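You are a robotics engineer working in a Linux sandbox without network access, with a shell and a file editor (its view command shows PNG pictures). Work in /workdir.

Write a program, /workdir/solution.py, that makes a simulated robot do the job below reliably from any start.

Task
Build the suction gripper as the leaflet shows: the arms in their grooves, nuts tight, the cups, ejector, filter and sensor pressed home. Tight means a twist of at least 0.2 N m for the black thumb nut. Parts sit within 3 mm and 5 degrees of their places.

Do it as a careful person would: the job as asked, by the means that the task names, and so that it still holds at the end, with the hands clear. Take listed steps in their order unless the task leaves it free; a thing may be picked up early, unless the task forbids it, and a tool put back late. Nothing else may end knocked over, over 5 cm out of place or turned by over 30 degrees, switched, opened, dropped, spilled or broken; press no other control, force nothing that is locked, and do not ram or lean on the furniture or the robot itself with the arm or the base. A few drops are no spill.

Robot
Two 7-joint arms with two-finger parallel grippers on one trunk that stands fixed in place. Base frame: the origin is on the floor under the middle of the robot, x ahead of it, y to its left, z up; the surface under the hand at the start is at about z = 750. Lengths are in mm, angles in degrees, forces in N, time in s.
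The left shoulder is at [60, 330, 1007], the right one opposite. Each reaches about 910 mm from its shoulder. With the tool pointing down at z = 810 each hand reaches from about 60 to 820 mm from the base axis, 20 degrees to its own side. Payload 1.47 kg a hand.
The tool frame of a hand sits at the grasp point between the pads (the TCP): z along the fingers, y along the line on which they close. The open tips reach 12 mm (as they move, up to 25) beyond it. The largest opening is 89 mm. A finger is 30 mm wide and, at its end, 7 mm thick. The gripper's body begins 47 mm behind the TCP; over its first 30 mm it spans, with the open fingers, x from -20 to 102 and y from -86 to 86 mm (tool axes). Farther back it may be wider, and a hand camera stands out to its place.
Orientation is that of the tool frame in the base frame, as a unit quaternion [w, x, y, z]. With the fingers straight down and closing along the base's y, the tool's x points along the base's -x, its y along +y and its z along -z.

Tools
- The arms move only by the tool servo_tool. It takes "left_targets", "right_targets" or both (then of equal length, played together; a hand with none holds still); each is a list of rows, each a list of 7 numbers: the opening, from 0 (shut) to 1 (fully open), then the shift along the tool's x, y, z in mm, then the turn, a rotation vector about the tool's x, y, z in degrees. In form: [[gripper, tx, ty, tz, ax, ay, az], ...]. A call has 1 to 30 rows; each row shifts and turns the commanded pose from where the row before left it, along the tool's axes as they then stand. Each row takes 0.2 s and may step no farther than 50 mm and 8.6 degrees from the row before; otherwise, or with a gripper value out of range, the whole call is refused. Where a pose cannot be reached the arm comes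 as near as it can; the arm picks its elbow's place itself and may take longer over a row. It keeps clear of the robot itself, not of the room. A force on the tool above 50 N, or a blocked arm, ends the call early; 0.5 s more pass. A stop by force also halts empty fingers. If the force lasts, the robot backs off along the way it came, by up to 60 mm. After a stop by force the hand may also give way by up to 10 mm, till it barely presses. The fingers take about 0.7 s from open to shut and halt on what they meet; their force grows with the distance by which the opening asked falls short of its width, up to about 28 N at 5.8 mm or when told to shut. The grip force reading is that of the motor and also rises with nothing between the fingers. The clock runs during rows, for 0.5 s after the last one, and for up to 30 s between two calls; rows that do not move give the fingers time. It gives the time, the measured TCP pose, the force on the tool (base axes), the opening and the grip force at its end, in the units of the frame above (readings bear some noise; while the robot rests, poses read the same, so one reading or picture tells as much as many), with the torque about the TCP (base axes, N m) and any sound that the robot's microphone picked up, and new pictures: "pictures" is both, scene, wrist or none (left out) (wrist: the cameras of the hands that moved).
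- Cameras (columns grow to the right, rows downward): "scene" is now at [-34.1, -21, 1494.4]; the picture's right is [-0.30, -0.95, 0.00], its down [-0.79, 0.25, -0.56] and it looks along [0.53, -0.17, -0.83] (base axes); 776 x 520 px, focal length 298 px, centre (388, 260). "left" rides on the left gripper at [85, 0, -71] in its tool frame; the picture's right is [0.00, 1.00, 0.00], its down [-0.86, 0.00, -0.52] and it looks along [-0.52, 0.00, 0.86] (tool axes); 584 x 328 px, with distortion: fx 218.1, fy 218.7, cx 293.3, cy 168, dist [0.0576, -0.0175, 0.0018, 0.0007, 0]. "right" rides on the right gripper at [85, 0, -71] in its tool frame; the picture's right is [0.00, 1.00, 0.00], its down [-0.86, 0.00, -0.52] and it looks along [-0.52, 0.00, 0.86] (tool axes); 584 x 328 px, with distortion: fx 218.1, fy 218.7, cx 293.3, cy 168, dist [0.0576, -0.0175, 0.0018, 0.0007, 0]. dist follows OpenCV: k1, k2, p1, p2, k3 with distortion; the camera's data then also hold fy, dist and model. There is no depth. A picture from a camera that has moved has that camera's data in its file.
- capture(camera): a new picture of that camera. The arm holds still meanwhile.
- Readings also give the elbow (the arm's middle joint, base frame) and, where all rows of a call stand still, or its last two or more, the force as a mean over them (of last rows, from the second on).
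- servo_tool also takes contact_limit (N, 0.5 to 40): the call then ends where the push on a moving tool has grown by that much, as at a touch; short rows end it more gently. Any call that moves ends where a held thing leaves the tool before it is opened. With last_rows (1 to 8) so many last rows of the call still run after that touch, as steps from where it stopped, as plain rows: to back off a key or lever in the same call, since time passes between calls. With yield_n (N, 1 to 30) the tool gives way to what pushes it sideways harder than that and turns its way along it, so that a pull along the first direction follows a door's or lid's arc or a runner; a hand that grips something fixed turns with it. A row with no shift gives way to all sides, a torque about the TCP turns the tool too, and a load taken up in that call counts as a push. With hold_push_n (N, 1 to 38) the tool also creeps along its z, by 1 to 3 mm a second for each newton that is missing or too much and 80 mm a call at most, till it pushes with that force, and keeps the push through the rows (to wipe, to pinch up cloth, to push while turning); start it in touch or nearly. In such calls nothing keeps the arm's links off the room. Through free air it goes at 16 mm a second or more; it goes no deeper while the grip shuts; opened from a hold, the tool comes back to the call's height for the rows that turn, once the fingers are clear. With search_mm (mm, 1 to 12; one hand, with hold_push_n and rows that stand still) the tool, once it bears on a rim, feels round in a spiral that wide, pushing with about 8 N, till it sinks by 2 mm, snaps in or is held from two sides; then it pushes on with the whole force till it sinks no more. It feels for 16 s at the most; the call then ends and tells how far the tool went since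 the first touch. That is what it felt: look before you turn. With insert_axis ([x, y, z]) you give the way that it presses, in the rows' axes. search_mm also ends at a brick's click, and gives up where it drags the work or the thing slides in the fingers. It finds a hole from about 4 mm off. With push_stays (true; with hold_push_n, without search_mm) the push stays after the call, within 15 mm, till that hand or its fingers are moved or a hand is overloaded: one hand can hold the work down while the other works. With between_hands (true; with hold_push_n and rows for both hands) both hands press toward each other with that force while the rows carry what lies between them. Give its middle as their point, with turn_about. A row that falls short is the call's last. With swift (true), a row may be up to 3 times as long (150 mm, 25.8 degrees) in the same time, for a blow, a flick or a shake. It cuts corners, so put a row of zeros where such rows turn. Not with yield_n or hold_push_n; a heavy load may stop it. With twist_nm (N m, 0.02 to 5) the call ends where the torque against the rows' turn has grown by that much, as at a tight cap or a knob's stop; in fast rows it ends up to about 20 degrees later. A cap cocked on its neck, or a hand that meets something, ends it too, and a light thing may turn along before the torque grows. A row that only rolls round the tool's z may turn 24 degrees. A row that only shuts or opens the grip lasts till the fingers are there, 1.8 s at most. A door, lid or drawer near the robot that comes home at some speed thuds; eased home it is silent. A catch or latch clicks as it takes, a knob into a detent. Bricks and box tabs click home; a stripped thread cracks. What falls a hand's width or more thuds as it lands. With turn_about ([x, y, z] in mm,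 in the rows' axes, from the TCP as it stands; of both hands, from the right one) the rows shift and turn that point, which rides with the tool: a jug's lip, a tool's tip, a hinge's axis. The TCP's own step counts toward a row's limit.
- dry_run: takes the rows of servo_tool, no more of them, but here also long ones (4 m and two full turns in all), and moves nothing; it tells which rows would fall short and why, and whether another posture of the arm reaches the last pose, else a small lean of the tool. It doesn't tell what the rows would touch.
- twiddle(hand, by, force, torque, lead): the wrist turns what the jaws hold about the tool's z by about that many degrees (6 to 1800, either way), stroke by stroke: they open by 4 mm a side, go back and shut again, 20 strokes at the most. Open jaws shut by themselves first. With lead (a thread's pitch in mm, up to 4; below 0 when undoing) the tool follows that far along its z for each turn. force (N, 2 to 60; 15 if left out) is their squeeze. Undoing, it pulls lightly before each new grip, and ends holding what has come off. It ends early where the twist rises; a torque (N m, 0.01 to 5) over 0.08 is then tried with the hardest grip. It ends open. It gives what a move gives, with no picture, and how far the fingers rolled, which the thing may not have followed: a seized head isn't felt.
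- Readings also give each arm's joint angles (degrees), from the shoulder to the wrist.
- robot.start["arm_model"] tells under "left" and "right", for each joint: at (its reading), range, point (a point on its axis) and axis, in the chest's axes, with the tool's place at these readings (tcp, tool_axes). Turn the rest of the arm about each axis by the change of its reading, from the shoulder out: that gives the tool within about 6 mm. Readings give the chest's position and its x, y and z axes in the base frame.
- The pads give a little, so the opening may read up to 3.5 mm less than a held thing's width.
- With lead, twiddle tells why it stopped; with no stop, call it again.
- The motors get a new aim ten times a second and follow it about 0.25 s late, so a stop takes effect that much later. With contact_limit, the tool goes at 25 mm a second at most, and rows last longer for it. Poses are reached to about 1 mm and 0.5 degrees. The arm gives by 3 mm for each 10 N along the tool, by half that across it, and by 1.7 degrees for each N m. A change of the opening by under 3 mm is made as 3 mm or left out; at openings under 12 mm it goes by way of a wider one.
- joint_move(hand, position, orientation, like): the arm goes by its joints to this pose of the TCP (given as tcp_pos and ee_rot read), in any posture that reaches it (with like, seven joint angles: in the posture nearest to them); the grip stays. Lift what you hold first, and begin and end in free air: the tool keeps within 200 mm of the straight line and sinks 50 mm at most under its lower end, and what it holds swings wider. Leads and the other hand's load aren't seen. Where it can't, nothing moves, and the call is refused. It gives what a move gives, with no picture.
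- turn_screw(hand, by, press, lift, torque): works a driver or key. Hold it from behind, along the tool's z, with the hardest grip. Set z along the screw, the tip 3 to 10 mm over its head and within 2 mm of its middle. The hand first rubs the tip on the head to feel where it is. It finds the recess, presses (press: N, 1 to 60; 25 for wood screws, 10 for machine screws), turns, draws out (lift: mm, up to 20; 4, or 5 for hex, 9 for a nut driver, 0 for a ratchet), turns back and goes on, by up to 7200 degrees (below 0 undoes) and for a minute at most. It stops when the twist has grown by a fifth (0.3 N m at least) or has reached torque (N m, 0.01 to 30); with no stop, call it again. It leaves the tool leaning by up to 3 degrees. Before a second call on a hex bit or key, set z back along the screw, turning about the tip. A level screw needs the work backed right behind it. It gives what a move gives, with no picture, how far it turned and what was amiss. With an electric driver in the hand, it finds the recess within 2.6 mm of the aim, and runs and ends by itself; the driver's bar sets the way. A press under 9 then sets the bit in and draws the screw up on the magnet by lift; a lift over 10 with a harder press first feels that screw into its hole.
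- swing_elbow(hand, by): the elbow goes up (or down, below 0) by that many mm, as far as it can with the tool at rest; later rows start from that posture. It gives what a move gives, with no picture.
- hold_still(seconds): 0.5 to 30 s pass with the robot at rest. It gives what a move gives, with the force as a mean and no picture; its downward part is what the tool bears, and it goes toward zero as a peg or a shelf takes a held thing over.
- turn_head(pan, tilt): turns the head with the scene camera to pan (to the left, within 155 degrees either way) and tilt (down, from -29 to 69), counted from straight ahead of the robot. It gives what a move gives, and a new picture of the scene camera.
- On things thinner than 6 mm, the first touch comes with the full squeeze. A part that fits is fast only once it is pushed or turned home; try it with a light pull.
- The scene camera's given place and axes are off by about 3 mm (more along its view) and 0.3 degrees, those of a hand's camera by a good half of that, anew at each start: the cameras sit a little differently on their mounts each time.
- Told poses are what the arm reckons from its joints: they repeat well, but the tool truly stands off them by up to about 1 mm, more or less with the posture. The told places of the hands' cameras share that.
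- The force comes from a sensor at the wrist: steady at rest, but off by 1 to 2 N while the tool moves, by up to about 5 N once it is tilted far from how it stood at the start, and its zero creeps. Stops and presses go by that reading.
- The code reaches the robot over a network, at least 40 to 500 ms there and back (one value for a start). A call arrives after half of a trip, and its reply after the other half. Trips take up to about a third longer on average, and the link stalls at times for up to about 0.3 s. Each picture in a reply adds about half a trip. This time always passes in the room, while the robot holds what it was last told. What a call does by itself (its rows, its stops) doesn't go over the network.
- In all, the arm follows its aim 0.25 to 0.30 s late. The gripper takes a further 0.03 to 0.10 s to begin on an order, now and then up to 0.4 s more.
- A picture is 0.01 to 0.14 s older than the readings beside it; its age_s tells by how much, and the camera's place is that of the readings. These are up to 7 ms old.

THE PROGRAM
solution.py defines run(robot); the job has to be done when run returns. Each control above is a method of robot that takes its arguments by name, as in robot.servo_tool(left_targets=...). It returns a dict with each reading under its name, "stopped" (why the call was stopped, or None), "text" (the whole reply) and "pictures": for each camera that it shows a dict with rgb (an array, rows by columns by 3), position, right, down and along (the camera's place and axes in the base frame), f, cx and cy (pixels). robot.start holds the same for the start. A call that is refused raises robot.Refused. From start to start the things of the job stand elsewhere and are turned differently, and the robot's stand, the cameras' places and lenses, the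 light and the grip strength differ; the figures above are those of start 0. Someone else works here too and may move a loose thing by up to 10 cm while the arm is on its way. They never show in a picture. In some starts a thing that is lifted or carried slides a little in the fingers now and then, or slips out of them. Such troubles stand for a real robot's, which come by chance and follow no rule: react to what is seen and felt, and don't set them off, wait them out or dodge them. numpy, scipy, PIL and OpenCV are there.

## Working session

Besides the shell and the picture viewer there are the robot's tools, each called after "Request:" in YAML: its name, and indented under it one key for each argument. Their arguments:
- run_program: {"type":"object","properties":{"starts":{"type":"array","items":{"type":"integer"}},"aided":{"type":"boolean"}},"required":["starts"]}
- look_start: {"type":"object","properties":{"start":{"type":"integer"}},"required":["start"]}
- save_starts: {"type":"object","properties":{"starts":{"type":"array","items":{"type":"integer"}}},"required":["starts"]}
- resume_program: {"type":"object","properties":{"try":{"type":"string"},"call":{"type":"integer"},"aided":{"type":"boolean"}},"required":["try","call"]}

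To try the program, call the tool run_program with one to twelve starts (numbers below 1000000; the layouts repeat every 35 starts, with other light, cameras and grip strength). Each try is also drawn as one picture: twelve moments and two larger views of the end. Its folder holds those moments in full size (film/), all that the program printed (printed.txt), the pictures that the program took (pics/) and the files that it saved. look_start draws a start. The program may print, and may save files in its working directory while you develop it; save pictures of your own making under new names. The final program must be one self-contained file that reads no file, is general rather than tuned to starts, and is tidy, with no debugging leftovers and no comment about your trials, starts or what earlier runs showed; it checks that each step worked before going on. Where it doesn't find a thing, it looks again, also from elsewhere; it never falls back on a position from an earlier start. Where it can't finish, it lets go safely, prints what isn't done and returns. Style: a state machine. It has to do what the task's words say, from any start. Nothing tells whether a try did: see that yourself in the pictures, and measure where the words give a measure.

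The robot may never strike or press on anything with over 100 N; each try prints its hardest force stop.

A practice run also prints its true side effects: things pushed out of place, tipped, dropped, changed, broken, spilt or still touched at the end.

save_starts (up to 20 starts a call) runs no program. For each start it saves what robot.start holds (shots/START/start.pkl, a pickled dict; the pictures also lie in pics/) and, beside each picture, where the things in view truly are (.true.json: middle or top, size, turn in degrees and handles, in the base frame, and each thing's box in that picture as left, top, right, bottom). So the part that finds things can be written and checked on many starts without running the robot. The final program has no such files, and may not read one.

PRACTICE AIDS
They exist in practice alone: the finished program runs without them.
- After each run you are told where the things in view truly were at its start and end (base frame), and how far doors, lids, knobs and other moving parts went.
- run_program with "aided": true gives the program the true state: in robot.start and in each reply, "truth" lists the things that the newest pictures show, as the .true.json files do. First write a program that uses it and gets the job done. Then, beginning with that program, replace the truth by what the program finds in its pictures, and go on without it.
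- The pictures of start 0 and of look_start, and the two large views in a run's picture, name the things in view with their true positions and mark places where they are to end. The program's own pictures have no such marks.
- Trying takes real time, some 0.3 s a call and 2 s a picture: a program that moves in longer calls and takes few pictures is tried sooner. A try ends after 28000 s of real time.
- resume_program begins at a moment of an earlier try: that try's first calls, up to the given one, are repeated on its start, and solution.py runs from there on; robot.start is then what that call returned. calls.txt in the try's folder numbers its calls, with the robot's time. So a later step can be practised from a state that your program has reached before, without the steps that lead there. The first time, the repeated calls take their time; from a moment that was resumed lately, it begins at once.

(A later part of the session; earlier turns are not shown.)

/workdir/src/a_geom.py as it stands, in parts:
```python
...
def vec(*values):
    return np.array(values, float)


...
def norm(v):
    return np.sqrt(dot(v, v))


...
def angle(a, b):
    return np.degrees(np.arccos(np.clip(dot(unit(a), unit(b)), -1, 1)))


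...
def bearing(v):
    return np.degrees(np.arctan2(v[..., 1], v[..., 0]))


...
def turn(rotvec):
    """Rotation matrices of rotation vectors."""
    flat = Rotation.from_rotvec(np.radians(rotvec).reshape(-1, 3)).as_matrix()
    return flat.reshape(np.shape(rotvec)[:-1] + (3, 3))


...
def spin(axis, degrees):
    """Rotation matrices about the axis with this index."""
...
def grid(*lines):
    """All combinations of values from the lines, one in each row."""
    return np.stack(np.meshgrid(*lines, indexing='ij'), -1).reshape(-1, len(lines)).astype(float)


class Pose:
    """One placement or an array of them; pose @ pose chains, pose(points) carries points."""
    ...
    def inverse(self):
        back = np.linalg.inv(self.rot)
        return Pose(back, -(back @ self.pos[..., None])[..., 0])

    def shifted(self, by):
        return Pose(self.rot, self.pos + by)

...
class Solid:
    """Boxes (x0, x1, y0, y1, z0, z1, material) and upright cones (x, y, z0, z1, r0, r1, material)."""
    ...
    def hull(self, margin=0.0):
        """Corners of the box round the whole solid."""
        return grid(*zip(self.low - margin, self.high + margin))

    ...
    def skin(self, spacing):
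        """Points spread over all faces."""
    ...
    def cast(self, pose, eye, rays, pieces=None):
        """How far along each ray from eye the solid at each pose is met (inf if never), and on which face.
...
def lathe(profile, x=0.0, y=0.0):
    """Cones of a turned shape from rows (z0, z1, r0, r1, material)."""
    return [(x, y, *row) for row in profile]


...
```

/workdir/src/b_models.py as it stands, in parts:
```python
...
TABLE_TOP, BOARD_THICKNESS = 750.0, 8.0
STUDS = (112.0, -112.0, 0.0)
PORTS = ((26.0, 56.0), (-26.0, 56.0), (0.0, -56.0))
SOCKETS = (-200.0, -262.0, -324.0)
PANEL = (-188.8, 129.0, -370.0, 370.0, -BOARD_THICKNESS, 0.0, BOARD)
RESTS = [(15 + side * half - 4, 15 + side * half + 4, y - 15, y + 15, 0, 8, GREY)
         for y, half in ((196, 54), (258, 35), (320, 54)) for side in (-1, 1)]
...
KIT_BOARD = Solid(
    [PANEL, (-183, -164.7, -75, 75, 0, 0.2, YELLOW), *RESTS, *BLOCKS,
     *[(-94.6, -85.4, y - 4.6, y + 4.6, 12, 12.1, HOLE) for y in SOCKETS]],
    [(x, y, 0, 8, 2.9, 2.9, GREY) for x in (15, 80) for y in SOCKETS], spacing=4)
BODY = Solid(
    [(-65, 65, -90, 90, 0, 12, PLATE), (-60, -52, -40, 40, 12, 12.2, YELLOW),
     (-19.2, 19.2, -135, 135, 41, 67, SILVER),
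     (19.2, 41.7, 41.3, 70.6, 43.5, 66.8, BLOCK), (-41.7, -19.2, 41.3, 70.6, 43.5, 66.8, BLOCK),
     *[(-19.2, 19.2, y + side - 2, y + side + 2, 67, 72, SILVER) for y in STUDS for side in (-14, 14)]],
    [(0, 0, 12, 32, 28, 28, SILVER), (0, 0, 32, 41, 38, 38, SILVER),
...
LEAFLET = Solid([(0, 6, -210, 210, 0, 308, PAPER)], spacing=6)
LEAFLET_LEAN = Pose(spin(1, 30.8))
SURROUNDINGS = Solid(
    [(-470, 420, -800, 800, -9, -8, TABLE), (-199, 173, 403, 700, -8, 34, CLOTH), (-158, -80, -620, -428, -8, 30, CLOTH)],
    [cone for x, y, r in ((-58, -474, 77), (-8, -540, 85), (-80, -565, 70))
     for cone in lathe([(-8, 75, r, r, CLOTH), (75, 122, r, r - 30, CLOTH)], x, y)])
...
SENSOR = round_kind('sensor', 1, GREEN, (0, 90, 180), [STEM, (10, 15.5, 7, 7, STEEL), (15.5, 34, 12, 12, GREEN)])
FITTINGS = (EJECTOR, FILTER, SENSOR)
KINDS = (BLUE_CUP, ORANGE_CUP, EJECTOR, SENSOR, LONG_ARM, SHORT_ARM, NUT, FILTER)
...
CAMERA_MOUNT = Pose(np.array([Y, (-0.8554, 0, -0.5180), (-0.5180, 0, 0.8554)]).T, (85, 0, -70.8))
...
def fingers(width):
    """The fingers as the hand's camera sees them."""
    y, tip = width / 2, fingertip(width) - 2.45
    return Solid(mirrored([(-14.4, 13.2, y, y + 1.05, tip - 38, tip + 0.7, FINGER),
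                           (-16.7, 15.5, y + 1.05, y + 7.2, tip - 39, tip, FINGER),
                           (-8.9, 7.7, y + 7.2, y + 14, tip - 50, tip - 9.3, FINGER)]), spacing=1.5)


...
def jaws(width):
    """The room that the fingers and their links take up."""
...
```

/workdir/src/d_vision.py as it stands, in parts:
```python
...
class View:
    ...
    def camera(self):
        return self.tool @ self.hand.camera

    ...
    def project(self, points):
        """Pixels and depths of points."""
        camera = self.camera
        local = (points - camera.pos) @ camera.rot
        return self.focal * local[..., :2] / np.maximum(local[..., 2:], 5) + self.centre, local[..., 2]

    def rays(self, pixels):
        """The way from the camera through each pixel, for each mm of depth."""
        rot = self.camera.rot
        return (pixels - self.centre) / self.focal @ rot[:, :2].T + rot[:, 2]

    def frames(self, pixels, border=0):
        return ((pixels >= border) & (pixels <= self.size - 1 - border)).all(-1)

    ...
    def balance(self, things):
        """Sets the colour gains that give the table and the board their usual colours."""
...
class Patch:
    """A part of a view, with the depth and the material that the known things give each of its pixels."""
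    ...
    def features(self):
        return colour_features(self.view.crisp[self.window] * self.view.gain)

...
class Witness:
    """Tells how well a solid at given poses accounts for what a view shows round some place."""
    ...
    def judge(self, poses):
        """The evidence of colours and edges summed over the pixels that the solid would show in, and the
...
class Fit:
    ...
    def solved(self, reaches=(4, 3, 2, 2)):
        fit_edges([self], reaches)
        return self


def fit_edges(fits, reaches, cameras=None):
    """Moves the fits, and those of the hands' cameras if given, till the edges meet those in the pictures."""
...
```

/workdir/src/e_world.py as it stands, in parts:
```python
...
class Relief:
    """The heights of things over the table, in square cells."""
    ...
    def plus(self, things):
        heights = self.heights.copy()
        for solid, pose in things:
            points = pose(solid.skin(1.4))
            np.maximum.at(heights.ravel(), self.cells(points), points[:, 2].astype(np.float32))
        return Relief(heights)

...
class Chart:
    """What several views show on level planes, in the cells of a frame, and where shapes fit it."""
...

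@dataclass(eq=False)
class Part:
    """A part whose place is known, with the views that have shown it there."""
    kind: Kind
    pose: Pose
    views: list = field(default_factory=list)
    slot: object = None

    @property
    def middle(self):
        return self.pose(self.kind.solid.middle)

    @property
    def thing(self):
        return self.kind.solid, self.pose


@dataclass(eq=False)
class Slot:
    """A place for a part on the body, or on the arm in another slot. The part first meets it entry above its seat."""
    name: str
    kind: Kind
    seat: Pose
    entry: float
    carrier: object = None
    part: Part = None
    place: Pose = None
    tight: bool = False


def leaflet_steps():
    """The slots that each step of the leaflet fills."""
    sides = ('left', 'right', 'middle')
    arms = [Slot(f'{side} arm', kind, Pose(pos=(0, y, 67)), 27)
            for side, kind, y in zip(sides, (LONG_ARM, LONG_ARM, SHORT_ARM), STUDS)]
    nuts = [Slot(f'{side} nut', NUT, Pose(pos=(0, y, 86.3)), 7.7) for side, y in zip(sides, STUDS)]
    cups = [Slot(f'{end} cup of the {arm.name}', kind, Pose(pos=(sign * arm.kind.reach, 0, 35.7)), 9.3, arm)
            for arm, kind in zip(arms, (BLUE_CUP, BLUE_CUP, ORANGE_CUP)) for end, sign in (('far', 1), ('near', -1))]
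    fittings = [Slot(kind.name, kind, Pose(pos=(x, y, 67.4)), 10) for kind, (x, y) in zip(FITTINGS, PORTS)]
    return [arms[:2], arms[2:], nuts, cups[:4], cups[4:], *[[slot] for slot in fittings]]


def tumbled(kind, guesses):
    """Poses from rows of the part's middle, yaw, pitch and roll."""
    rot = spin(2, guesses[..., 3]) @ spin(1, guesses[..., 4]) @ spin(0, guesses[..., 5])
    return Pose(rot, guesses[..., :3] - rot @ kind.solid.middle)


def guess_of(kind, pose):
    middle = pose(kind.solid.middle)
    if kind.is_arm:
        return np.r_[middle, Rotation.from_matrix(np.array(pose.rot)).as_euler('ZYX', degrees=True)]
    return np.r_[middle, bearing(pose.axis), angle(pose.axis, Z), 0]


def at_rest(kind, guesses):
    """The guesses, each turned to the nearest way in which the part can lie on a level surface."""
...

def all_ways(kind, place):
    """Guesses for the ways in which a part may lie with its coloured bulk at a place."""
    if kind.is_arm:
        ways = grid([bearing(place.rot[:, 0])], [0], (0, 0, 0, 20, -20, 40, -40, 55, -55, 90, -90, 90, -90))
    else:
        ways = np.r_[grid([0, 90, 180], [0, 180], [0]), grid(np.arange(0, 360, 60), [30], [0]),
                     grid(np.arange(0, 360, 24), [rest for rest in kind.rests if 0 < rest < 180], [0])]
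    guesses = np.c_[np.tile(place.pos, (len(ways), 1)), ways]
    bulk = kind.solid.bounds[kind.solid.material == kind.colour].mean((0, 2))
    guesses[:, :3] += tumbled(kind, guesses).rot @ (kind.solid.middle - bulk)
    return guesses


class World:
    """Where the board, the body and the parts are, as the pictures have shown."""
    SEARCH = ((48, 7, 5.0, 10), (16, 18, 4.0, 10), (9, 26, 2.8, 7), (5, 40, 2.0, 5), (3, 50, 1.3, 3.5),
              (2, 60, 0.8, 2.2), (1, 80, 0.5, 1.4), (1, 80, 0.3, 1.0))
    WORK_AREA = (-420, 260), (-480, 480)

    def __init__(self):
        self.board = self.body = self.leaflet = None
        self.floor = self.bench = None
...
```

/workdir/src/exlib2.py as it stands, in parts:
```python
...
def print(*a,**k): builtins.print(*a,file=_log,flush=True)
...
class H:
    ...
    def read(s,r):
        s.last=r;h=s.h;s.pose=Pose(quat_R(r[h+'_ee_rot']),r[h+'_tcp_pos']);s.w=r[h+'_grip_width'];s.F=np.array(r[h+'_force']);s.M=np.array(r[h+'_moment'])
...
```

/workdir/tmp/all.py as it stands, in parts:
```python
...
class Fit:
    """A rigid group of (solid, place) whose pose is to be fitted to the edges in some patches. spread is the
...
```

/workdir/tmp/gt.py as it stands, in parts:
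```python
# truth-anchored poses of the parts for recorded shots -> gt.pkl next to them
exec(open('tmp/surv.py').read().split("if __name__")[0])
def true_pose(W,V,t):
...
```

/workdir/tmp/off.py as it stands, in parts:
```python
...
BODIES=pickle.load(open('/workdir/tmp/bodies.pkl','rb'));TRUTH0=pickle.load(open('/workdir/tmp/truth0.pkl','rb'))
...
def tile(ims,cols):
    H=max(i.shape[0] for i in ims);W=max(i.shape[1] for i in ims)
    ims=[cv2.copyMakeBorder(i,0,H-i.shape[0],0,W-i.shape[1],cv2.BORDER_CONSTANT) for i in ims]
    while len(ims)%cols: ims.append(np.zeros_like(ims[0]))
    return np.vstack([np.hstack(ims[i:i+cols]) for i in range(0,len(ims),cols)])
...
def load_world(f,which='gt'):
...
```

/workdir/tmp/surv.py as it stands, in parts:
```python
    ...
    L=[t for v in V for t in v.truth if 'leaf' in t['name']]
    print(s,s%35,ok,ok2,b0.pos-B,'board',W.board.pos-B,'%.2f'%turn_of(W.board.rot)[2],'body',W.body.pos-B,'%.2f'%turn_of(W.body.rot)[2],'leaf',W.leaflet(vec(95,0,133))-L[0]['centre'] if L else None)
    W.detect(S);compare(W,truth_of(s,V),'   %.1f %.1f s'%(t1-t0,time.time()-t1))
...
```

```bash
cd /workdir && python - <<'E'
s=open('src/b_models.py').read()
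old=s[s.index("@dataclass(eq=False)\nclass Kind"):s.index("FITTINGS = ")]
new='''@dataclass(eq=False)
class Kind:
    """A kind of part. Its origin is the middle of its lower end, and z points up once it is mounted."""
    name: str
    count: int
    solid: Solid
    colour: int
    rests: tuple            # the tilts at which it can lie on a level surface
    tips: float             # how far above its lower end the fingertips should be to mount it
    lean: float             # a lean of the tool that starts to hinder mounting it
    reach: float = 0.0      # from an arm's middle to its nipples
    squashed: float = 0.0   # a cup's width in the grip

    @property
    def is_arm(self):
        return self.reach > 0

    @property
    def is_cup(self):
        return self.squashed > 0


def arm_kind(name, count, half, reach, colour):
    nipple = [(14, 18, 7.4, 7.4, BRASS), (18, 36, 6.1, 6.1, STEEL), (36, 45, 3.4, 3.4, STEEL)]
    cones = lathe(nipple, reach) + lathe(nipple, -reach) + lathe([(14, 14.1, 3.5, 3.5, HOLE)])
    return Kind(name, count, Solid([(-half, half, -10, 10, 0, 14, colour)], cones), colour, (0, 90), 6.5, 15, reach)


def turned(*profile):
    return Solid(cones=lathe(profile), spacing=1.5)


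STEM = (0, 10, 4, 4, STEEL)
LONG_ARM = arm_kind('long arm', 2, 90, 78, SILVER)
SHORT_ARM = arm_kind('short arm', 1, 62, 50, BLACK)
NUT = Kind('thumb nut', 3, turned((0, 8, 6.5, 6.5, BLACK), (8, 19, 13.3, 13.3, BLACK), (19, 19.1, 3, 3, HOLE)),
           BLACK, (0, 50, 90, 180), 7, 17)
BLUE_CUP = Kind('blue cup', 4, turned((0, 12, 7.6, 7.6, BLUE), (12, 16, 7.6, 13, BLUE), (16, 19.3, 13, 8, BLUE),
                                      (19.3, 23, 8, 13, BLUE), (23, 27, 13, 8, BLUE), (27, 32, 8, 15, BLUE)),
                BLUE, (0, 71, 83, 180), 13, 11, squashed=20)
ORANGE_CUP = Kind('orange cup', 2, turned((0, 12, 8, 8, ORANGE), (12, 18, 8, 9.2, ORANGE), (18, 25, 9.2, 18, ORANGE)),
                  ORANGE, (0, 68, 180), 12, 11, squashed=24)
EJECTOR = Kind('ejector', 1, turned(STEM, (10, 30, 9, 9, RED), (30, 46, 7.5, 7.5, RED)), RED, (0, 90, 180), 14, 17)
FILTER = Kind('filter', 1, turned(STEM, (10, 15, 10.6, 10.6, GREY), (15, 39, 10.2, 10.2, WHITE), (39, 43, 11, 11, WHITE)),
              WHITE, (0, 89, 180), 14, 17)
SENSOR = Kind('sensor', 1, turned(STEM, (10, 15.5, 7, 7, STEEL), (15.5, 34, 12, 12, GREEN)), GREEN, (0, 90, 180), 15, 17)
'''
s=s.replace(old,new)
open('src/b_models.py','w').write(s)

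s=open('src/e_world.py').read()
old=s[s.index("@dataclass(eq=False)\nclass Part"):s.index("def tumbled")]
new='''@dataclass(eq=False)
class Part:
    """A part whose place is known, with the views that have shown it there."""
    kind: Kind
    pose: Pose
    views: list = field(default_factory=list)
    slot: object = None
    stays_free: bool = False

    @property
    def middle(self):
        return self.pose(self.kind.solid.middle)

    @property
    def thing(self):
        return self.kind.solid, self.pose


@dataclass(eq=False)
class Slot:
    """A place for a part on the body, or on the arm in another slot."""
    name: str
    kind: Kind
    seat: Pose
    entry: float            # how far above its seat the part first meets the stud, nipple or port
    slack: float            # how far above its seat it comes to rest unless it is pressed or turned
    carrier: object = None
    part: Part = None
    place: Pose = None      # where the part was seen, in the body's frame
    done: bool = False


def leaflet_steps():
    """The slots that each step of the leaflet fills."""
    sides = ('left', 'right', 'middle')
    arms = [Slot(f'{side} arm', kind, Pose(pos=(0, y, 67)), 27, 0)
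            for side, kind, y in zip(sides, (LONG_ARM, LONG_ARM, SHORT_ARM), STUDS)]
    nuts = [Slot(f'{side} nut', NUT, Pose(pos=(0, y, 81)), 13, 5.3) for side, y in zip(sides, STUDS)]
    cups = [Slot(f'{end} cup of the {arm.name}', kind, Pose(pos=(sign * arm.kind.reach, 0, 35.7)), 9.3, 7.5, arm)
            for arm, kind in zip(arms, (BLUE_CUP, BLUE_CUP, ORANGE_CUP)) for end, sign in (('far', 1), ('near', -1))]
    fittings = [Slot(kind.name, kind, Pose(pos=(x, y, 67.4)), 10, 4.4) for kind, (x, y) in zip(FITTINGS, PORTS)]
    return [arms[:2], arms[2:], nuts, cups[:4], cups[4:], *[[slot] for slot in fittings]]


'''
s=s.replace(old,new)
s=s[:s.index("class World")]+'''def evolve(scores_of, guesses, scale, rounds, tidy=None):
    """The best row that is bred from the guesses. Each round keeps some rows and gives each a brood, shifted and
    turned at random by so much."""
    random = np.random.default_rng(0)
    best, scores = guesses, np.zeros(len(guesses))
    for keep, brood, shift, twist in rounds:
        best = best[np.argsort(-scores, kind='stable')[:keep]]
        rows = np.repeat(best, brood, 0)
        child = np.arange(len(rows)) % brood > 0
        noise = random.normal(size=rows.shape) * (random.random(rows.shape) < 0.65)
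        rows += noise * scale * np.repeat((shift, twist), 3) * child[:, None]
        if tidy:
            tidy(rows, child[:, None] & (random.random((len(rows), 2)) < (0.45, 0.65)))
        scores = scores_of(rows).reshape(len(best), brood)
        best, scores = rows.reshape(len(best), brood, 6)[np.arange(len(best)), scores.argmax(1)], scores.max(1)
    return best[scores.argmax()]


def quality_of(witnesses, pose):
    """The mean evidence for a pose: about 2 where a part is there, under 0.5 where it isn't."""
    evidence, area = np.sum([witness.judge(pose) for witness in witnesses], 0)
    return evidence / max(area, 150)


class World:
    """Where the board, the body and the parts are, as the pictures have shown."""
    WIDE = ((48, 7, 5.0, 10), (16, 18, 4.0, 10), (9, 26, 2.8, 7), (5, 40, 2.0, 5), (3, 50, 1.3, 3.5),
            (2, 60, 0.8, 2.2), (1, 80, 0.5, 1.4), (1, 80, 0.3, 1.0))
    NARROW = ((16, 12, 3, 3), (6, 24, 2, 2), (3, 36, 1.2, 1.2), (2, 40, 0.7, 0.7), (1, 60, 0.4, 0.4), (1, 60, 0.2, 0.2))
    WORK_AREA = (-460, 300), (-660, 660)
    THERE = 0.6

    def __init__(self):
        self.board = self.body = self.leaflet = self.floor = None
        self.bench = Relief.level(TABLE_TOP + 130)
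        self.parts = []
        self.steps = leaflet_steps()
        self.slots = [slot for step in self.steps for slot in step]
        self.sockets = [Slot('socket', None, Pose(pos=(-90, y, 3)), 9, 0) for y in SOCKETS]

    def seat(self, slot):
        if slot in self.sockets:
            return self.board @ slot.seat
        if slot.carrier:
            return self.body @ (slot.carrier.place if slot.carrier.part else slot.carrier.seat) @ slot.seat
        return self.body @ slot.seat

    def mounted(self):
        return [slot for slot in self.slots if slot.part]

    def loose(self, kind=None):
        return [part for part in self.parts if part.slot not in self.slots and kind in (None, part.kind)]

    def missing(self, kind):
        return kind.count - sum(part.kind is kind for part in self.parts)

    def put(self, part, pose, slot=None):
        """Notes that a part is at this pose now, in a slot or in none."""
        if part.slot and part.slot is not slot:
            part.slot.part, part.slot.done = None, False
        part.pose, part.slot = pose, slot
        if slot:
            slot.part, slot.place = part, self.body.inverse() @ pose

    def forget(self, part):
        self.put(part, part.pose)
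        self.parts.remove(part)

    def move_body(self, pose):
        self.body = pose
        for slot in self.mounted():
            slot.part.pose = pose @ slot.place

    def things(self, without=()):
        """The known things as (solid, pose); without names parts, or the solids of the board or the body."""
        fixed = [(SURROUNDINGS, self.board), (KIT_BOARD, self.board), (LEAFLET, self.leaflet), (BODY, self.body)]
        return ([thing for thing in fixed if thing[1] is not None and thing[0] not in without]
                + [part.thing for part in self.parts if part not in without])

    def relief(self, without=()):
        return self.bench.plus(self.things([SURROUNDINGS, KIT_BOARD, LEAFLET, *without]))

    @staticmethod
    def bareness(patch):
        """1 where the table's blue shows, -1 elsewhere."""
        return np.clip((patch.features[2] - patch.features[1] - 0.2) * 10, -1, 1)

    def find_board(self, views):
        """Looks for the board as a rectangle with bare table round it."""
        chart = Chart([Patch(view, [], step=2) for view in views], Pose(pos=(0, 0, TABLE_TOP + BOARD_THICKNESS)),
                      (200, 1000), (-750, 750))
        x0, x1, y0, y1 = PANEL[:4]
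        rims = [(x0, x0 + 20, y0, y1, -1), (x0 - 20, x0, y0, y1, 1), (x1 - 20, x1, y0, y1, -1), (x1, x1 + 20, y0, y1, 1),
                (x0, x1, y0, y0 + 20, -1), (x0, x1, y0 - 20, y0, 1), (x0, x1, y1 - 20, y1, -1), (x0, x1, y1, y1 + 20, 1)]
        score, pose = next(chart.places([(chart.layer(0, self.bareness), rims)], np.arange(-20, 21, 2)))
        if score > 1.3:
            self.board = self.body = pose
        return score > 1.3

    def find_leaflet(self, views):
        """Looks behind the board for the leaflet's foot."""
        chart = Chart([Patch(view, self.things([LEAFLET]), step=2) for view in views], self.board, (130, 330), (-400, 400))
        foot = [(0, 16, -205, 205, -3), (-16, 0, -205, 205, 3), (0, 16, 215, 240, 1), (0, 16, -240, -215, 1),
                (0, 16, 180, 205, -1), (0, 16, -205, -180, -1)]
        _, pose = next(chart.places([(chart.layer(-BOARD_THICKNESS, self.bareness), foot)], np.arange(-10, 11)))
        fit = Fit([(LEAFLET, LEAFLET_LEAN)], pose.shifted(-BOARD_THICKNESS * Z), (4, 4, 0.01, 0.01, 0.01, 1), chart.patches)
        self.leaflet = fit.solved().pose @ LEAFLET_LEAN

    def body_fit(self, views, shift, twist):
        arms = [slot for slot in self.mounted() if slot.kind.is_arm]
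        rest = self.things([BODY] + [slot.part for slot in arms])
        level = Pose(self.board.rot @ spin(2, bearing(self.board.rot.T @ self.body.rot[:, 0])),
                     vec(*self.body.pos[:2], self.board.pos[2]))
        return Fit([(BODY, Pose())] + [(slot.kind.solid, slot.place) for slot in arms], level,
                   (shift, shift, 0.6, 0.1, 0.1, twist), [Patch(view, rest, step=2) for view in views])

    def follow_body(self, views):
        """Corrects the body's pose, if the views show it near there."""
        fit = self.body_fit(views, 2, 0.7).solved((7, 5, 3, 2, 2))
        if fit.support > 0.4:
            self.move_body(fit.pose)
        return fit.support > 0.4

    def find_body(self, views):
        """Looks for the body all over the board."""
        rest = self.things([BODY] + [slot.part for slot in self.mounted()])
        chart = Chart([Patch(view, rest, step=2) for view in views], self.board, (-300, 260), (-350, 350))
        shapes = [(chart.evidence(67, SILVER), [(-16, 16, -130, 130, 2)]),
                  (chart.evidence(12, PLATE), [(30, 62, -86, 86, 1), (-50, -30, -86, 86, 1)]),
                  (chart.evidence(67, BLOCK), [(22, 40, 44, 68, 0.5), (-40, -22, 44, 68, 0.5)])]
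        before = self.body
        self.move_body(next(chart.places(shapes, np.arange(-45, 46, 3)))[1])
        fit = self.body_fit(views, 5, 2).solved((5, 4, 3, 2))
        self.move_body(fit.pose if fit.support > 0.4 else before)
        return fit.support > 0.4

    def map_bench(self, views):
        """Finds the board, the body and the leaflet exactly, and how the cameras truly sit on the hands."""
        if not self.find_board(views):
            return False
        for view in views + views:
            view.balance(self.things())
        rest = self.things([KIT_BOARD])
        board = Fit([(KIT_BOARD, Pose())], self.board, (5, 5, 0.4, 0.03, 0.03, 1.5),
                    [Patch(view, rest, step=2) for view in views])
        self.board = board.solved((8, 6, 4, 3)).pose
        if not self.find_body(views):
            return False
        body = self.body_fit(views, 5, 2)
        cameras, jaw_fits = {}, []
        for hand in dict.fromkeys(view.hand for view in views):
            cameras[hand] = Fit([], CAMERA_MOUNT, (1.2, 1.2, 2.2, 0.2, 0.2, 0.2))
            patches = [Patch(view, self.things(), step=2, jaws_hide=False) for view in views if view.hand is hand]
            jaw_fits.append(Fit([(fingers(patches[0].view.width), Pose())], Pose(), (0.2, 0.1, 0.2, 0.01, 0.01, 0.01),
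                                patches[:3], carried=True))
        fit_edges([board, body, *jaw_fits], (8, 6, 4, 3, 2, 2), cameras)
        self.board, self.body = board.pose, body.pose
        self.find_leaflet(views)
        self.lay_out()
        return board.support > 0.35 and body.support > 0.35

    def lay_out(self):
        """Works out the heights of what parts can lie on, and of all that stands still."""
        table = Relief.level(self.board.pos[2] - BOARD_THICKNESS)
        self.floor = table.plus([(Solid([PANEL, *RESTS]), self.board)])
        cloths = Solid(SURROUNDINGS.boxes[1:], SURROUNDINGS.cones)
        self.bench = table.plus([(KIT_BOARD, self.board), (cloths, self.board), (LEAFLET, self.leaflet)])
        Solid.skin.cache_clear()

    def best_views(self, views, point, count):
        """The views that show a point largest and with least in its way."""
        worth = []
        for view in views:
            pixels, depths = view.project(point + grid((-9, 9), (-9, 9), (0, 9)))
            seen = view.frames(pixels, 3) & (depths > 40)
            for solid, pose in (jaws(round(view.width)), view.tool), (BODY, self.body):
                seen &= solid.cast(pose, view.camera.pos, view.rays(pixels))[0] > depths - 15
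            worth.append(seen.mean() ** 2 / depths.mean() ** 2 if seen.mean() > 0.4 else 0)
        return [views[i] for i in np.argsort(worth)[::-1][:count] if worth[i]]

    def witnesses(self, kind, poses, margin, views, part=None):
        around, things = poses(kind.solid.hull(margin)).reshape(-1, 3), self.things([part])
        return [Witness(view, things, kind.solid, around, 2200 if kind.is_arm else 1100) for view in views]

    def settle(self, kind, guesses, views, part=None, rounds=WIDE):
        """The pose near the guesses at which a loose part best accounts for the views, and its quality."""
        witnesses = self.witnesses(kind, tumbled(kind, guesses), 2 * rounds[0][2] + 2, views, part)
        underside = kind.solid.skin(5)
        on_top = guesses[:, 2].mean() > self.board.pos[2] + 42
        floor = self.relief([part]) if on_top else self.floor.plus([(Solid(BODY.boxes[:1]), self.body)])

        def gaps_of(rows):
            return floor.gaps(tumbled(kind, rows)(underside)).min(-1)

        def tidy(rows, chosen):
            rested, dropped = chosen.T
            rows[rested] = at_rest(kind, rows[rested])
            rows[dropped, 2] -= gaps_of(rows[dropped])

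        def scores_of(rows):
            total = sum(witness.judge(tumbled(kind, rows))[0] for witness in witnesses)
            askew = np.minimum(norm(at_rest(kind, rows) - rows) / 5, 1) ** 2
            gaps = gaps_of(rows)
            buried = np.maximum(-gaps - 1, 0) + np.maximum(-self.bench.gaps(rows[:, :3]), 0)
            return total - abs(total) * (0.03 * askew + 0.02 * np.log1p((gaps / 1.5) ** 2) + 0.02 * buried)

        scale = vec(1, 1, 0.7, 0.25, 0.2, 1.5) if kind.is_arm else vec(1, 1, 0.7, 1.3, 0.8, 0)
        pose = tumbled(kind, evolve(scores_of, guesses, scale, rounds, tidy))
        return pose, quality_of(witnesses, pose)

    def trace(self, part, views, frame, spread, guesses, shape=Pose()):
        """Follows a part that is held or mounted: its pose after a move along the axes of frame, of about the
        size of spread, and the pose's quality. shape deforms the part where it stands."""
        kind, local = part.kind, frame.inverse() @ part.pose
        witnesses = self.witnesses(kind, shape @ part.pose, 4 + abs(guesses[:, :3]).max(), views, part)

        def poses_of(rows):
            return frame @ Pose(turn(rows[..., 3:]), rows[..., :3]) @ local

        def scores_of(rows):
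            total = sum(witness.judge(shape @ poses_of(rows))[0] for witness in witnesses)
            return total - abs(total) * 0.01 * np.log1p((rows / spread) ** 2).sum(-1)

        row = evolve(scores_of, guesses, np.minimum(spread, (1, 1, 1, 2, 2, 2)), self.NARROW)
        pose, things = poses_of(row), self.things([part])
        patches = [Patch(view, things, pose(kind.solid.hull(8))) for view in views]
        fit = Fit([(kind.solid, pose.inverse() @ shape @ pose)], part.pose, np.maximum(spread, abs(row) / 2), patches, frame)
        fit.moved = row.copy()
        return fit.solved((2.5, 2, 2)).pose, quality_of(witnesses, shape @ pose)

    def refresh(self, part, view):
        """Corrects a loose part's pose from a close view, if that shows it near there."""
        kind = part.kind
        bulk = Pose(part.pose.rot, part.pose(bulk_of(kind)))
        known = np.tile(guess_of(kind, part.pose), (6, 1))
        pose, quality = self.settle(kind, np.r_[known, all_ways(kind, bulk)], [view], part)
        if quality < self.THERE:
            return False
        stayed = norm(pose(bulk_of(kind)) - bulk.pos) < 6 and part.views
        part.views = [view] + (part.views[:3] if stayed else [])
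        if stayed:
            pose, _ = self.settle(kind, np.r_[known[:3], np.tile(guess_of(kind, pose), (3, 1))], part.views, part, self.WIDE[3:])
        self.put(part, pose, part.slot if norm(pose.pos - part.pose.pos) < 6 else None)
        return True

    def weed(self, views):
        """Forgets the loose parts that the views show not to be at their places."""
        for part in self.loose():
            chosen = self.best_views(views, part.middle, 2)
            if chosen and quality_of(self.witnesses(part.kind, part.pose, 2, chosen, part), part.pose) < -0.5:
                self.forget(part)

    def detect(self, views, height=10):
        """Looks in the views, at about this height over the board, for the parts whose places aren't known."""
        chart = Chart([Patch(view, self.things(), step=2) for view in views], self.board, *self.WORK_AREA)
        for kind in filter(self.missing, KINDS):
            if kind.is_arm:
                layer = np.maximum(chart.evidence(height - 6, kind.colour), chart.evidence(height + 7, kind.colour))
                half = kind.solid.high[0]
                figure = [(-half, half, -7, 7, 1), (-half, half, 18, 26, -0.15), (-half, half, -26, -18, -0.15)]
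                places = chart.places([(layer, figure)], np.arange(0, 180, 4), apart=25)
            else:
                places = chart.places([(chart.evidence(height, kind.colour), [(-9, 9, -9, 9, 1)])], [0])
            found = []
            for score, place in itertools.islice(places, self.missing(kind) + 14):
                if score < (0.1 if self.missing(kind) > 0 else 0.6):
                    break
                place = place.shifted((height + 2) * Z)
                taken = [norm(part.pose(part.kind.solid.skin(5)) - place.pos).min() for part in self.parts]
                chosen = self.best_views(views, place.pos, 4)
                if min(taken, default=99) < 9 or not chosen or self.bench.gaps(place.pos) < -12:
                    continue
                pose, quality = self.settle(kind, all_ways(kind, place), chosen)
                if quality > self.THERE:
                    found.append((quality, Part(kind, pose, chosen)))
                    self.parts.append(found[-1][1])
            for _, part in sorted(found, key=lambda pair: pair[0])[:max(0, -self.missing(kind))]:
                self.parts.remove(part)
'''
s=s.replace('''def all_ways(kind, place):''','''def bulk_of(kind):
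    """The middle of what has the part's own colour."""
    return kind.solid.bounds[kind.solid.material == kind.colour].mean((0, 2))


def all_ways(kind, place):''').replace('''    bulk = kind.solid.bounds[kind.solid.material == kind.colour].mean((0, 2))
    guesses[:, :3] += tumbled(kind, guesses).rot @ (kind.solid.middle - bulk)''','''    guesses[:, :3] += tumbled(kind, guesses).rot @ (kind.solid.middle - bulk_of(kind))''').replace("with its coloured bulk at","with its bulk at")
open('src/e_world.py','w').write(s)
s=open('tmp/surv.py').read()
s=s.replace("W.leaflet(vec(95,0,133))","(W.leaflet@LEAFLET_LEAN.inverse())(vec(95,0,133))")
open('tmp/surv.py','w').write(s)
E
python tmp/gt.py 'runs/011_start*/shots.pkl' >/dev/null; python tmp/surv.py 'runs/011_start*/shots.pkl'
cat > tmp/close.py <<'E'
exec(open('tmp/off.py').read())
for f in sorted(glob.glob(sys.argv[1])):
    s,H,V,W=load_world(f,'found');S=[v for v in V if v.tag=='s'];off=W.board.pos-vec(*BODIES[s%35],758)
    for v in V:
        if not v.tag.startswith('close'): continue
        name,c=v.tag[6:].split(' [');c=vec(*eval('['+c));t=min([t for t in v.truth if t['name']==name],key=lambda t:norm(c-t['centre']))
        p=min(W.parts,key=lambda p:norm(p.middle-c));p0=p.pose;out=[]
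        for old in (0,1):
            p.pose=p0;p.views=W.best_views(S,p.middle,4) if old else [];t0=time.time();ok=W.refresh(p,v)
            q=quality_of(W.witnesses(p.kind,p.pose,2,[v],p),p.pose)
            out.append('%d q%.1f %s %4.0f %4.0f %.1fs'%(ok,q,p.middle-t['centre']-off,angle(p.pose.axis,Z),guess_of(p.kind,p.pose)[3],time.time()-t0))
        print(s,'%-11s'%p.kind.name,'%3d %4d'%(t['tilt'],t['yaw']),' | '.join(out))
E
python tmp/close.py 'runs/011_start*/shots.pkl'
```

```text
350 0 True True [0. 0. 0.] board [1.32 0.28 0.62] 0.02 body [1.13 0.71 0.6 ] 0.08 leaf [3.11 3.33 0.68]
   2.6 12.4 s rms [1.24 0.58 1.05 0.44] mean [1.17 0.38 0.89 0.08]
      MISSED long arm [707.0, -22.0, 768.0]
      MISSED short arm [766.0, 86.0, 780.0]
      FALSE long arm [ 175.03 -526.22  774.08]
      FALSE short arm [ 171.74 -363.13  775.  ]
361 11 True True [ 0. 18.  0.] board [-0.78 -0.19  0.33] -0.02 body [-0.79 -0.06  0.06] 0.02 leaf [ 0.99 -0.41  0.04]
   2.5 12.5 s rms [0.78 0.5  0.69 0.89] mean [-0.73 -0.2   0.33 -0.05]
      MISSED short arm [620.0, 136.0, 788.0]
      MISSED thumb nut [433.0, 32.0, 763.0]
      FALSE short arm [ 165.5  -361.57  773.55]
      FALSE thumb nut [600.34 134.59 772.02]
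363 13 True True [ 0. -4.  0.] board [0.45 0.41 0.16] 0.13 body [ 0.31  0.13 -0.05] 0.17 leaf [1.05 0.75 0.1 ]
   2.8 14.4 s rms [0.81 0.61 0.57 0.36] mean [0.48 0.32 0.26 0.04]
      MISSED short arm [662.0, 150.0, 779.0]
      MISSED long arm [655.0, 126.0, 788.0]
      MISSED thumb nut [386.0, 191.0, 759.0]
      FALSE long arm [ 172.69 -435.82  785.32]
      FALSE short arm [ 171.96 -243.1   765.15]
      FALSE thumb nut [ 185.54 -359.56  778.32]
366 16 True True [ 4. -2.  0.] board [ 1.84 -0.14 -0.08] -0.02 body [ 1.67 -0.11 -0.28] 0.02 leaf [2.1  1.2  0.25]
   2.9 13.4 s rms [1.54 0.51 0.46 0.67] mean [ 1.51 -0.4   0.14 -0.09]
      MISSED short arm [655.0, 138.0, 788.0]
      MISSED thumb nut [434.0, 64.0, 763.0]
      FALSE short arm [ 172.11 -355.47  774.61]
      FALSE thumb nut [ 165.11 -247.97  763.45]
373 23 True True [0. 4. 0.] board [1.19 0.28 0.62] -0.16 body [1.06 0.31 0.52] -0.10 leaf [ 1.   -3.76  0.53]
   2.6 12.9 s rms [1.02 0.68 0.82 0.7 ] mean [0.85 0.06 0.76 0.1 ]
      MISSED long arm [639.0, 289.0, 780.0]
      MISSED short arm [652.0, 205.0, 786.0]
      FALSE long arm [ 168.95 -426.58  785.93]
      FALSE short arm [169.12 299.45 761.97]
382 32 True True [0. 2. 0.] board [ 0.01  0.72 -0.09] 0.01 body [-0.08  0.52 -0.06] 0.05 leaf None
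   3.1 15.0 s rms [0.46 0.77 0.68 0.89] mean [-0.1   0.64  0.11  0.06]
      MISSED short arm [674.0, 88.0, 768.0]
      MISSED long arm [729.0, 48.0, 780.0]
      FALSE long arm [ 172.92 -525.16  773.24]
      FALSE short arm [ 159.83 -292.43  768.62]
350 thumb nut     0 -130 1 q2.5 [-1.08 -0.67  0.72]    0    0 0.1s | 1 q2.6 [-0.57  0.14  0.86]    1 -178 0.2s
350 blue cup     90   93 1 q3.1 [ 35.64 -55.46   6.23]    1  165 0.1s | 1 q3.1 [ 34.95 -55.46   6.08]    0    0 0.5s
350 orange cup    0  -90 1 q3.0 [-0.13 -0.29  0.35]    0    0 0.1s | 1 q3.0 [ 0.03 -0.16  0.37]    0 -177 0.3s
350 blue cup      0   45 1 q2.9 [-0.1   0.57 -0.03]    0    0 0.1s | 1 q3.0 [-0.05  0.16 -0.03]    0    0 0.6s
350 orange cup    0  -60 1 q3.1 [-0.28 -0.49  0.29]    0    0 0.1s | 1 q3.0 [-0.28 -0.39  0.33]    0  173 0.4s
350 sensor       90   55 1 q2.9 [ 0.56  0.57 -0.14]   89  146 0.1s | 1 q2.8 [ 0.3   0.31 -0.16]   90  146 0.3s
350 filter       90  124 1 q2.6 [ 0.24  0.33 -0.66]   90 -146 0.1s | 1 q2.6 [-0.02  0.33 -0.01]   89 -147 0.3s
361 long arm     48  -87 1 q1.9 [ 0.35 -0.37  0.34]   48    3 0.4s | 1 q2.1 [-0.16 -0.39  0.35]   48    4 0.9s
361 thumb nut    90    5 1 q2.7 [ -4.68 -91.4   -3.35]    1   78 0.1s | 1 q2.7 [ -4.74 -91.43  -3.53]    0    0 0.3s
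361 long arm      0   11 1 q2.5 [-0.35  0.35  0.52]    0  101 0.4s | 1 q2.6 [-0.19  0.35  0.52]    0  101 0.9s
361 ejector      90  -83 1 q2.8 [ 0.41 -0.12 -0.17]   90  -84 0.1s | 1 q2.8 [ 0.04  0.31 -0.17]   90  -83 0.3s
361 orange cup    0   21 1 q2.9 [ 0.63 -0.21  0.31]    0    0 0.1s | 1 q2.9 [ 0.08 -0.08  0.31]    0    0 0.3s
361 sensor       90   38 1 q2.2 [-1.61 -1.34  0.05]   90 -149 0.1s | 1 q2.6 [-0.83 -0.83 -0.57]   90 -143 0.3s
361 blue cup      0  -19 1 q2.7 [ 0.02  0.02 -0.15]    0    0 0.2s | 1 q2.7 [-0.29  0.13 -0.81]    0    0 0.6s
363 long arm     54   87 1 q2.5 [ -9.05 100.28   9.58]    0    0 0.2s | 1 q2.5 [ -8.59 100.12   9.58]    0    0 0.9s
363 long arm      0  -90 1 q2.2 [ -0.64 124.11   0.58]    0    1 0.5s | 1 q2.1 [ -0.85 123.76   0.97]    0   -0 1.1s
363 orange cup   69   95 1 q2.9 [ 0.5  -0.1   0.37]   69   -0 0.1s | 1 q2.9 [ 0.69 -0.1   0.38]   69    0 0.3s
363 filter       90  -32 1 q2.5 [-0.97 -0.53 -0.06]   90   55 0.1s | 1 q2.6 [-0.79 -0.47  0.21]   89   58 0.4s
363 blue cup      0 -164 1 q2.8 [-0.08  0.43 -0.07]    0    0 0.2s | 1 q2.8 [ 0.44  0.35 -0.07]    0    0 0.4s
363 blue cup      0   82 1 q3.0 [ 0.73  0.17 -0.07]    0    0 0.2s | 1 q3.0 [ 0.4   0.43 -0.56]    1  178 0.5s
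363 blue cup      0 -142 1 q3.0 [ 0.06 -0.28  0.19]    2 -163 0.2s | 1 q3.0 [ 0.13  0.1  -0.56]    0    0 0.5s
366 blue cup     90   95 0 q0.0 [105.19 -77.24  10.97]    0    0 0.1s | 0 q0.0 [105.19 -77.24  10.97]    0    0 0.1s
366 thumb nut     0  -60 1 q2.7 [-0.82  0.08  0.72]    0    0 0.1s | 1 q2.7 [-0.82  0.04  0.68]    1    5 0.3s
366 long arm      0  -90 1 q2.5 [-0.5  -0.07  1.08]    1    0 0.3s | 1 q2.5 [-0.44  0.08  0.79]    0    0 0.9s
366 ejector      90  104 1 q2.8 [-0.31  0.27  0.31]   89  104 0.1s | 1 q2.8 [0.19 0.02 0.56]   90  104 0.3s
366 sensor       90   30 1 q2.2 [-0.33 -0.26  0.  ]   90 -149 0.1s | 1 q2.2 [-0.36 -0.35  0.01]   90 -149 0.3s
366 blue cup      0   23 1 q3.1 [-0.2   0.05  0.07]    1  -85 0.1s | 1 q3.1 [-0.49  0.06 -0.4 ]    0  -91 0.4s
373 long arm      5  111 1 q2.6 [  1.6  -76.55   2.46]    0    0 0.3s | 1 q2.5 [  2.16 -77.31   2.48]    0   -0 1.1s
373 long arm      0  -90 1 q2.1 [-1.1   0.56  0.88]    1   -0 0.6s | 1 q2.0 [-0.48  0.37  0.44]    1   -0 1.3s
373 thumb nut     0  -75 0 q0.5 [ -86.97 -109.78  -13.35]    0    0 0.1s | 0 q0.5 [ -86.97 -109.78  -13.35]    0    0 0.1s
373 blue cup     85   86 1 q3.0 [-0.66 -0.81  0.45]   84   -3 0.2s | 1 q2.8 [ 0.09 -0.86  0.42]   85   -1 0.6s
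373 blue cup    180 -143 1 q3.0 [-1.04 -0.41 -0.  ]  180  100 0.2s | 1 q3.0 [-1.06 -0.9   0.73]  180   13 0.3s
373 filter       90   81 1 q2.0 [-1.44 -0.81 -0.46]   91  -98 0.2s | 1 q1.8 [-1.08 -0.44 -0.16]   89  -98 0.4s
373 blue cup      0 -104 1 q3.0 [ 0.08 -0.64  0.11]    0    0 0.2s | 1 q3.0 [-0.44 -0.38  0.11]    0    0 0.6s
382 long arm     90   95 1 q0.8 [ -3.47 151.03  12.19]    0   10 0.5s | 1 q0.7 [ -3.46 149.93  13.49]    1   10 1.2s
382 long arm      0  -84 1 q0.9 [-58.1  190.8    0.93]    0   10 0.5s | 1 q0.9 [-58.8  190.13   1.59]    1   10 1.3s
382 filter       90   43 1 q1.5 [-1.71 -0.18  0.22]   88 -133 0.2s | 1 q1.6 [-1.04 -0.18  0.11]   87 -138 0.4s
382 blue cup      0  -58 1 q3.1 [ 0.1  -0.28 -0.26]    1 -177 0.2s | 1 q3.1 [ 0.02 -0.18 -0.62]    0    0 0.5s
382 sensor      180 -109 1 q2.5 [ 0.43 -0.33  0.43]  180   87 0.1s | 1 q2.4 [ 0.56 -0.18  0.05]  180  130 0.4s
382 orange cup    0  155 1 q3.0 [ 0.44 -1.03  0.41]    2 -175 0.1s | 1 q2.9 [ 0.44 -0.28  0.29]    1 -175 0.3s
382 ejector      90  178 1 q2.8 [-0.31 -0.42 -0.08]   90  -92 0.2s | 1 q2.8 [-0.56 -0.28 -0.08]   90  -91 0.4s
```

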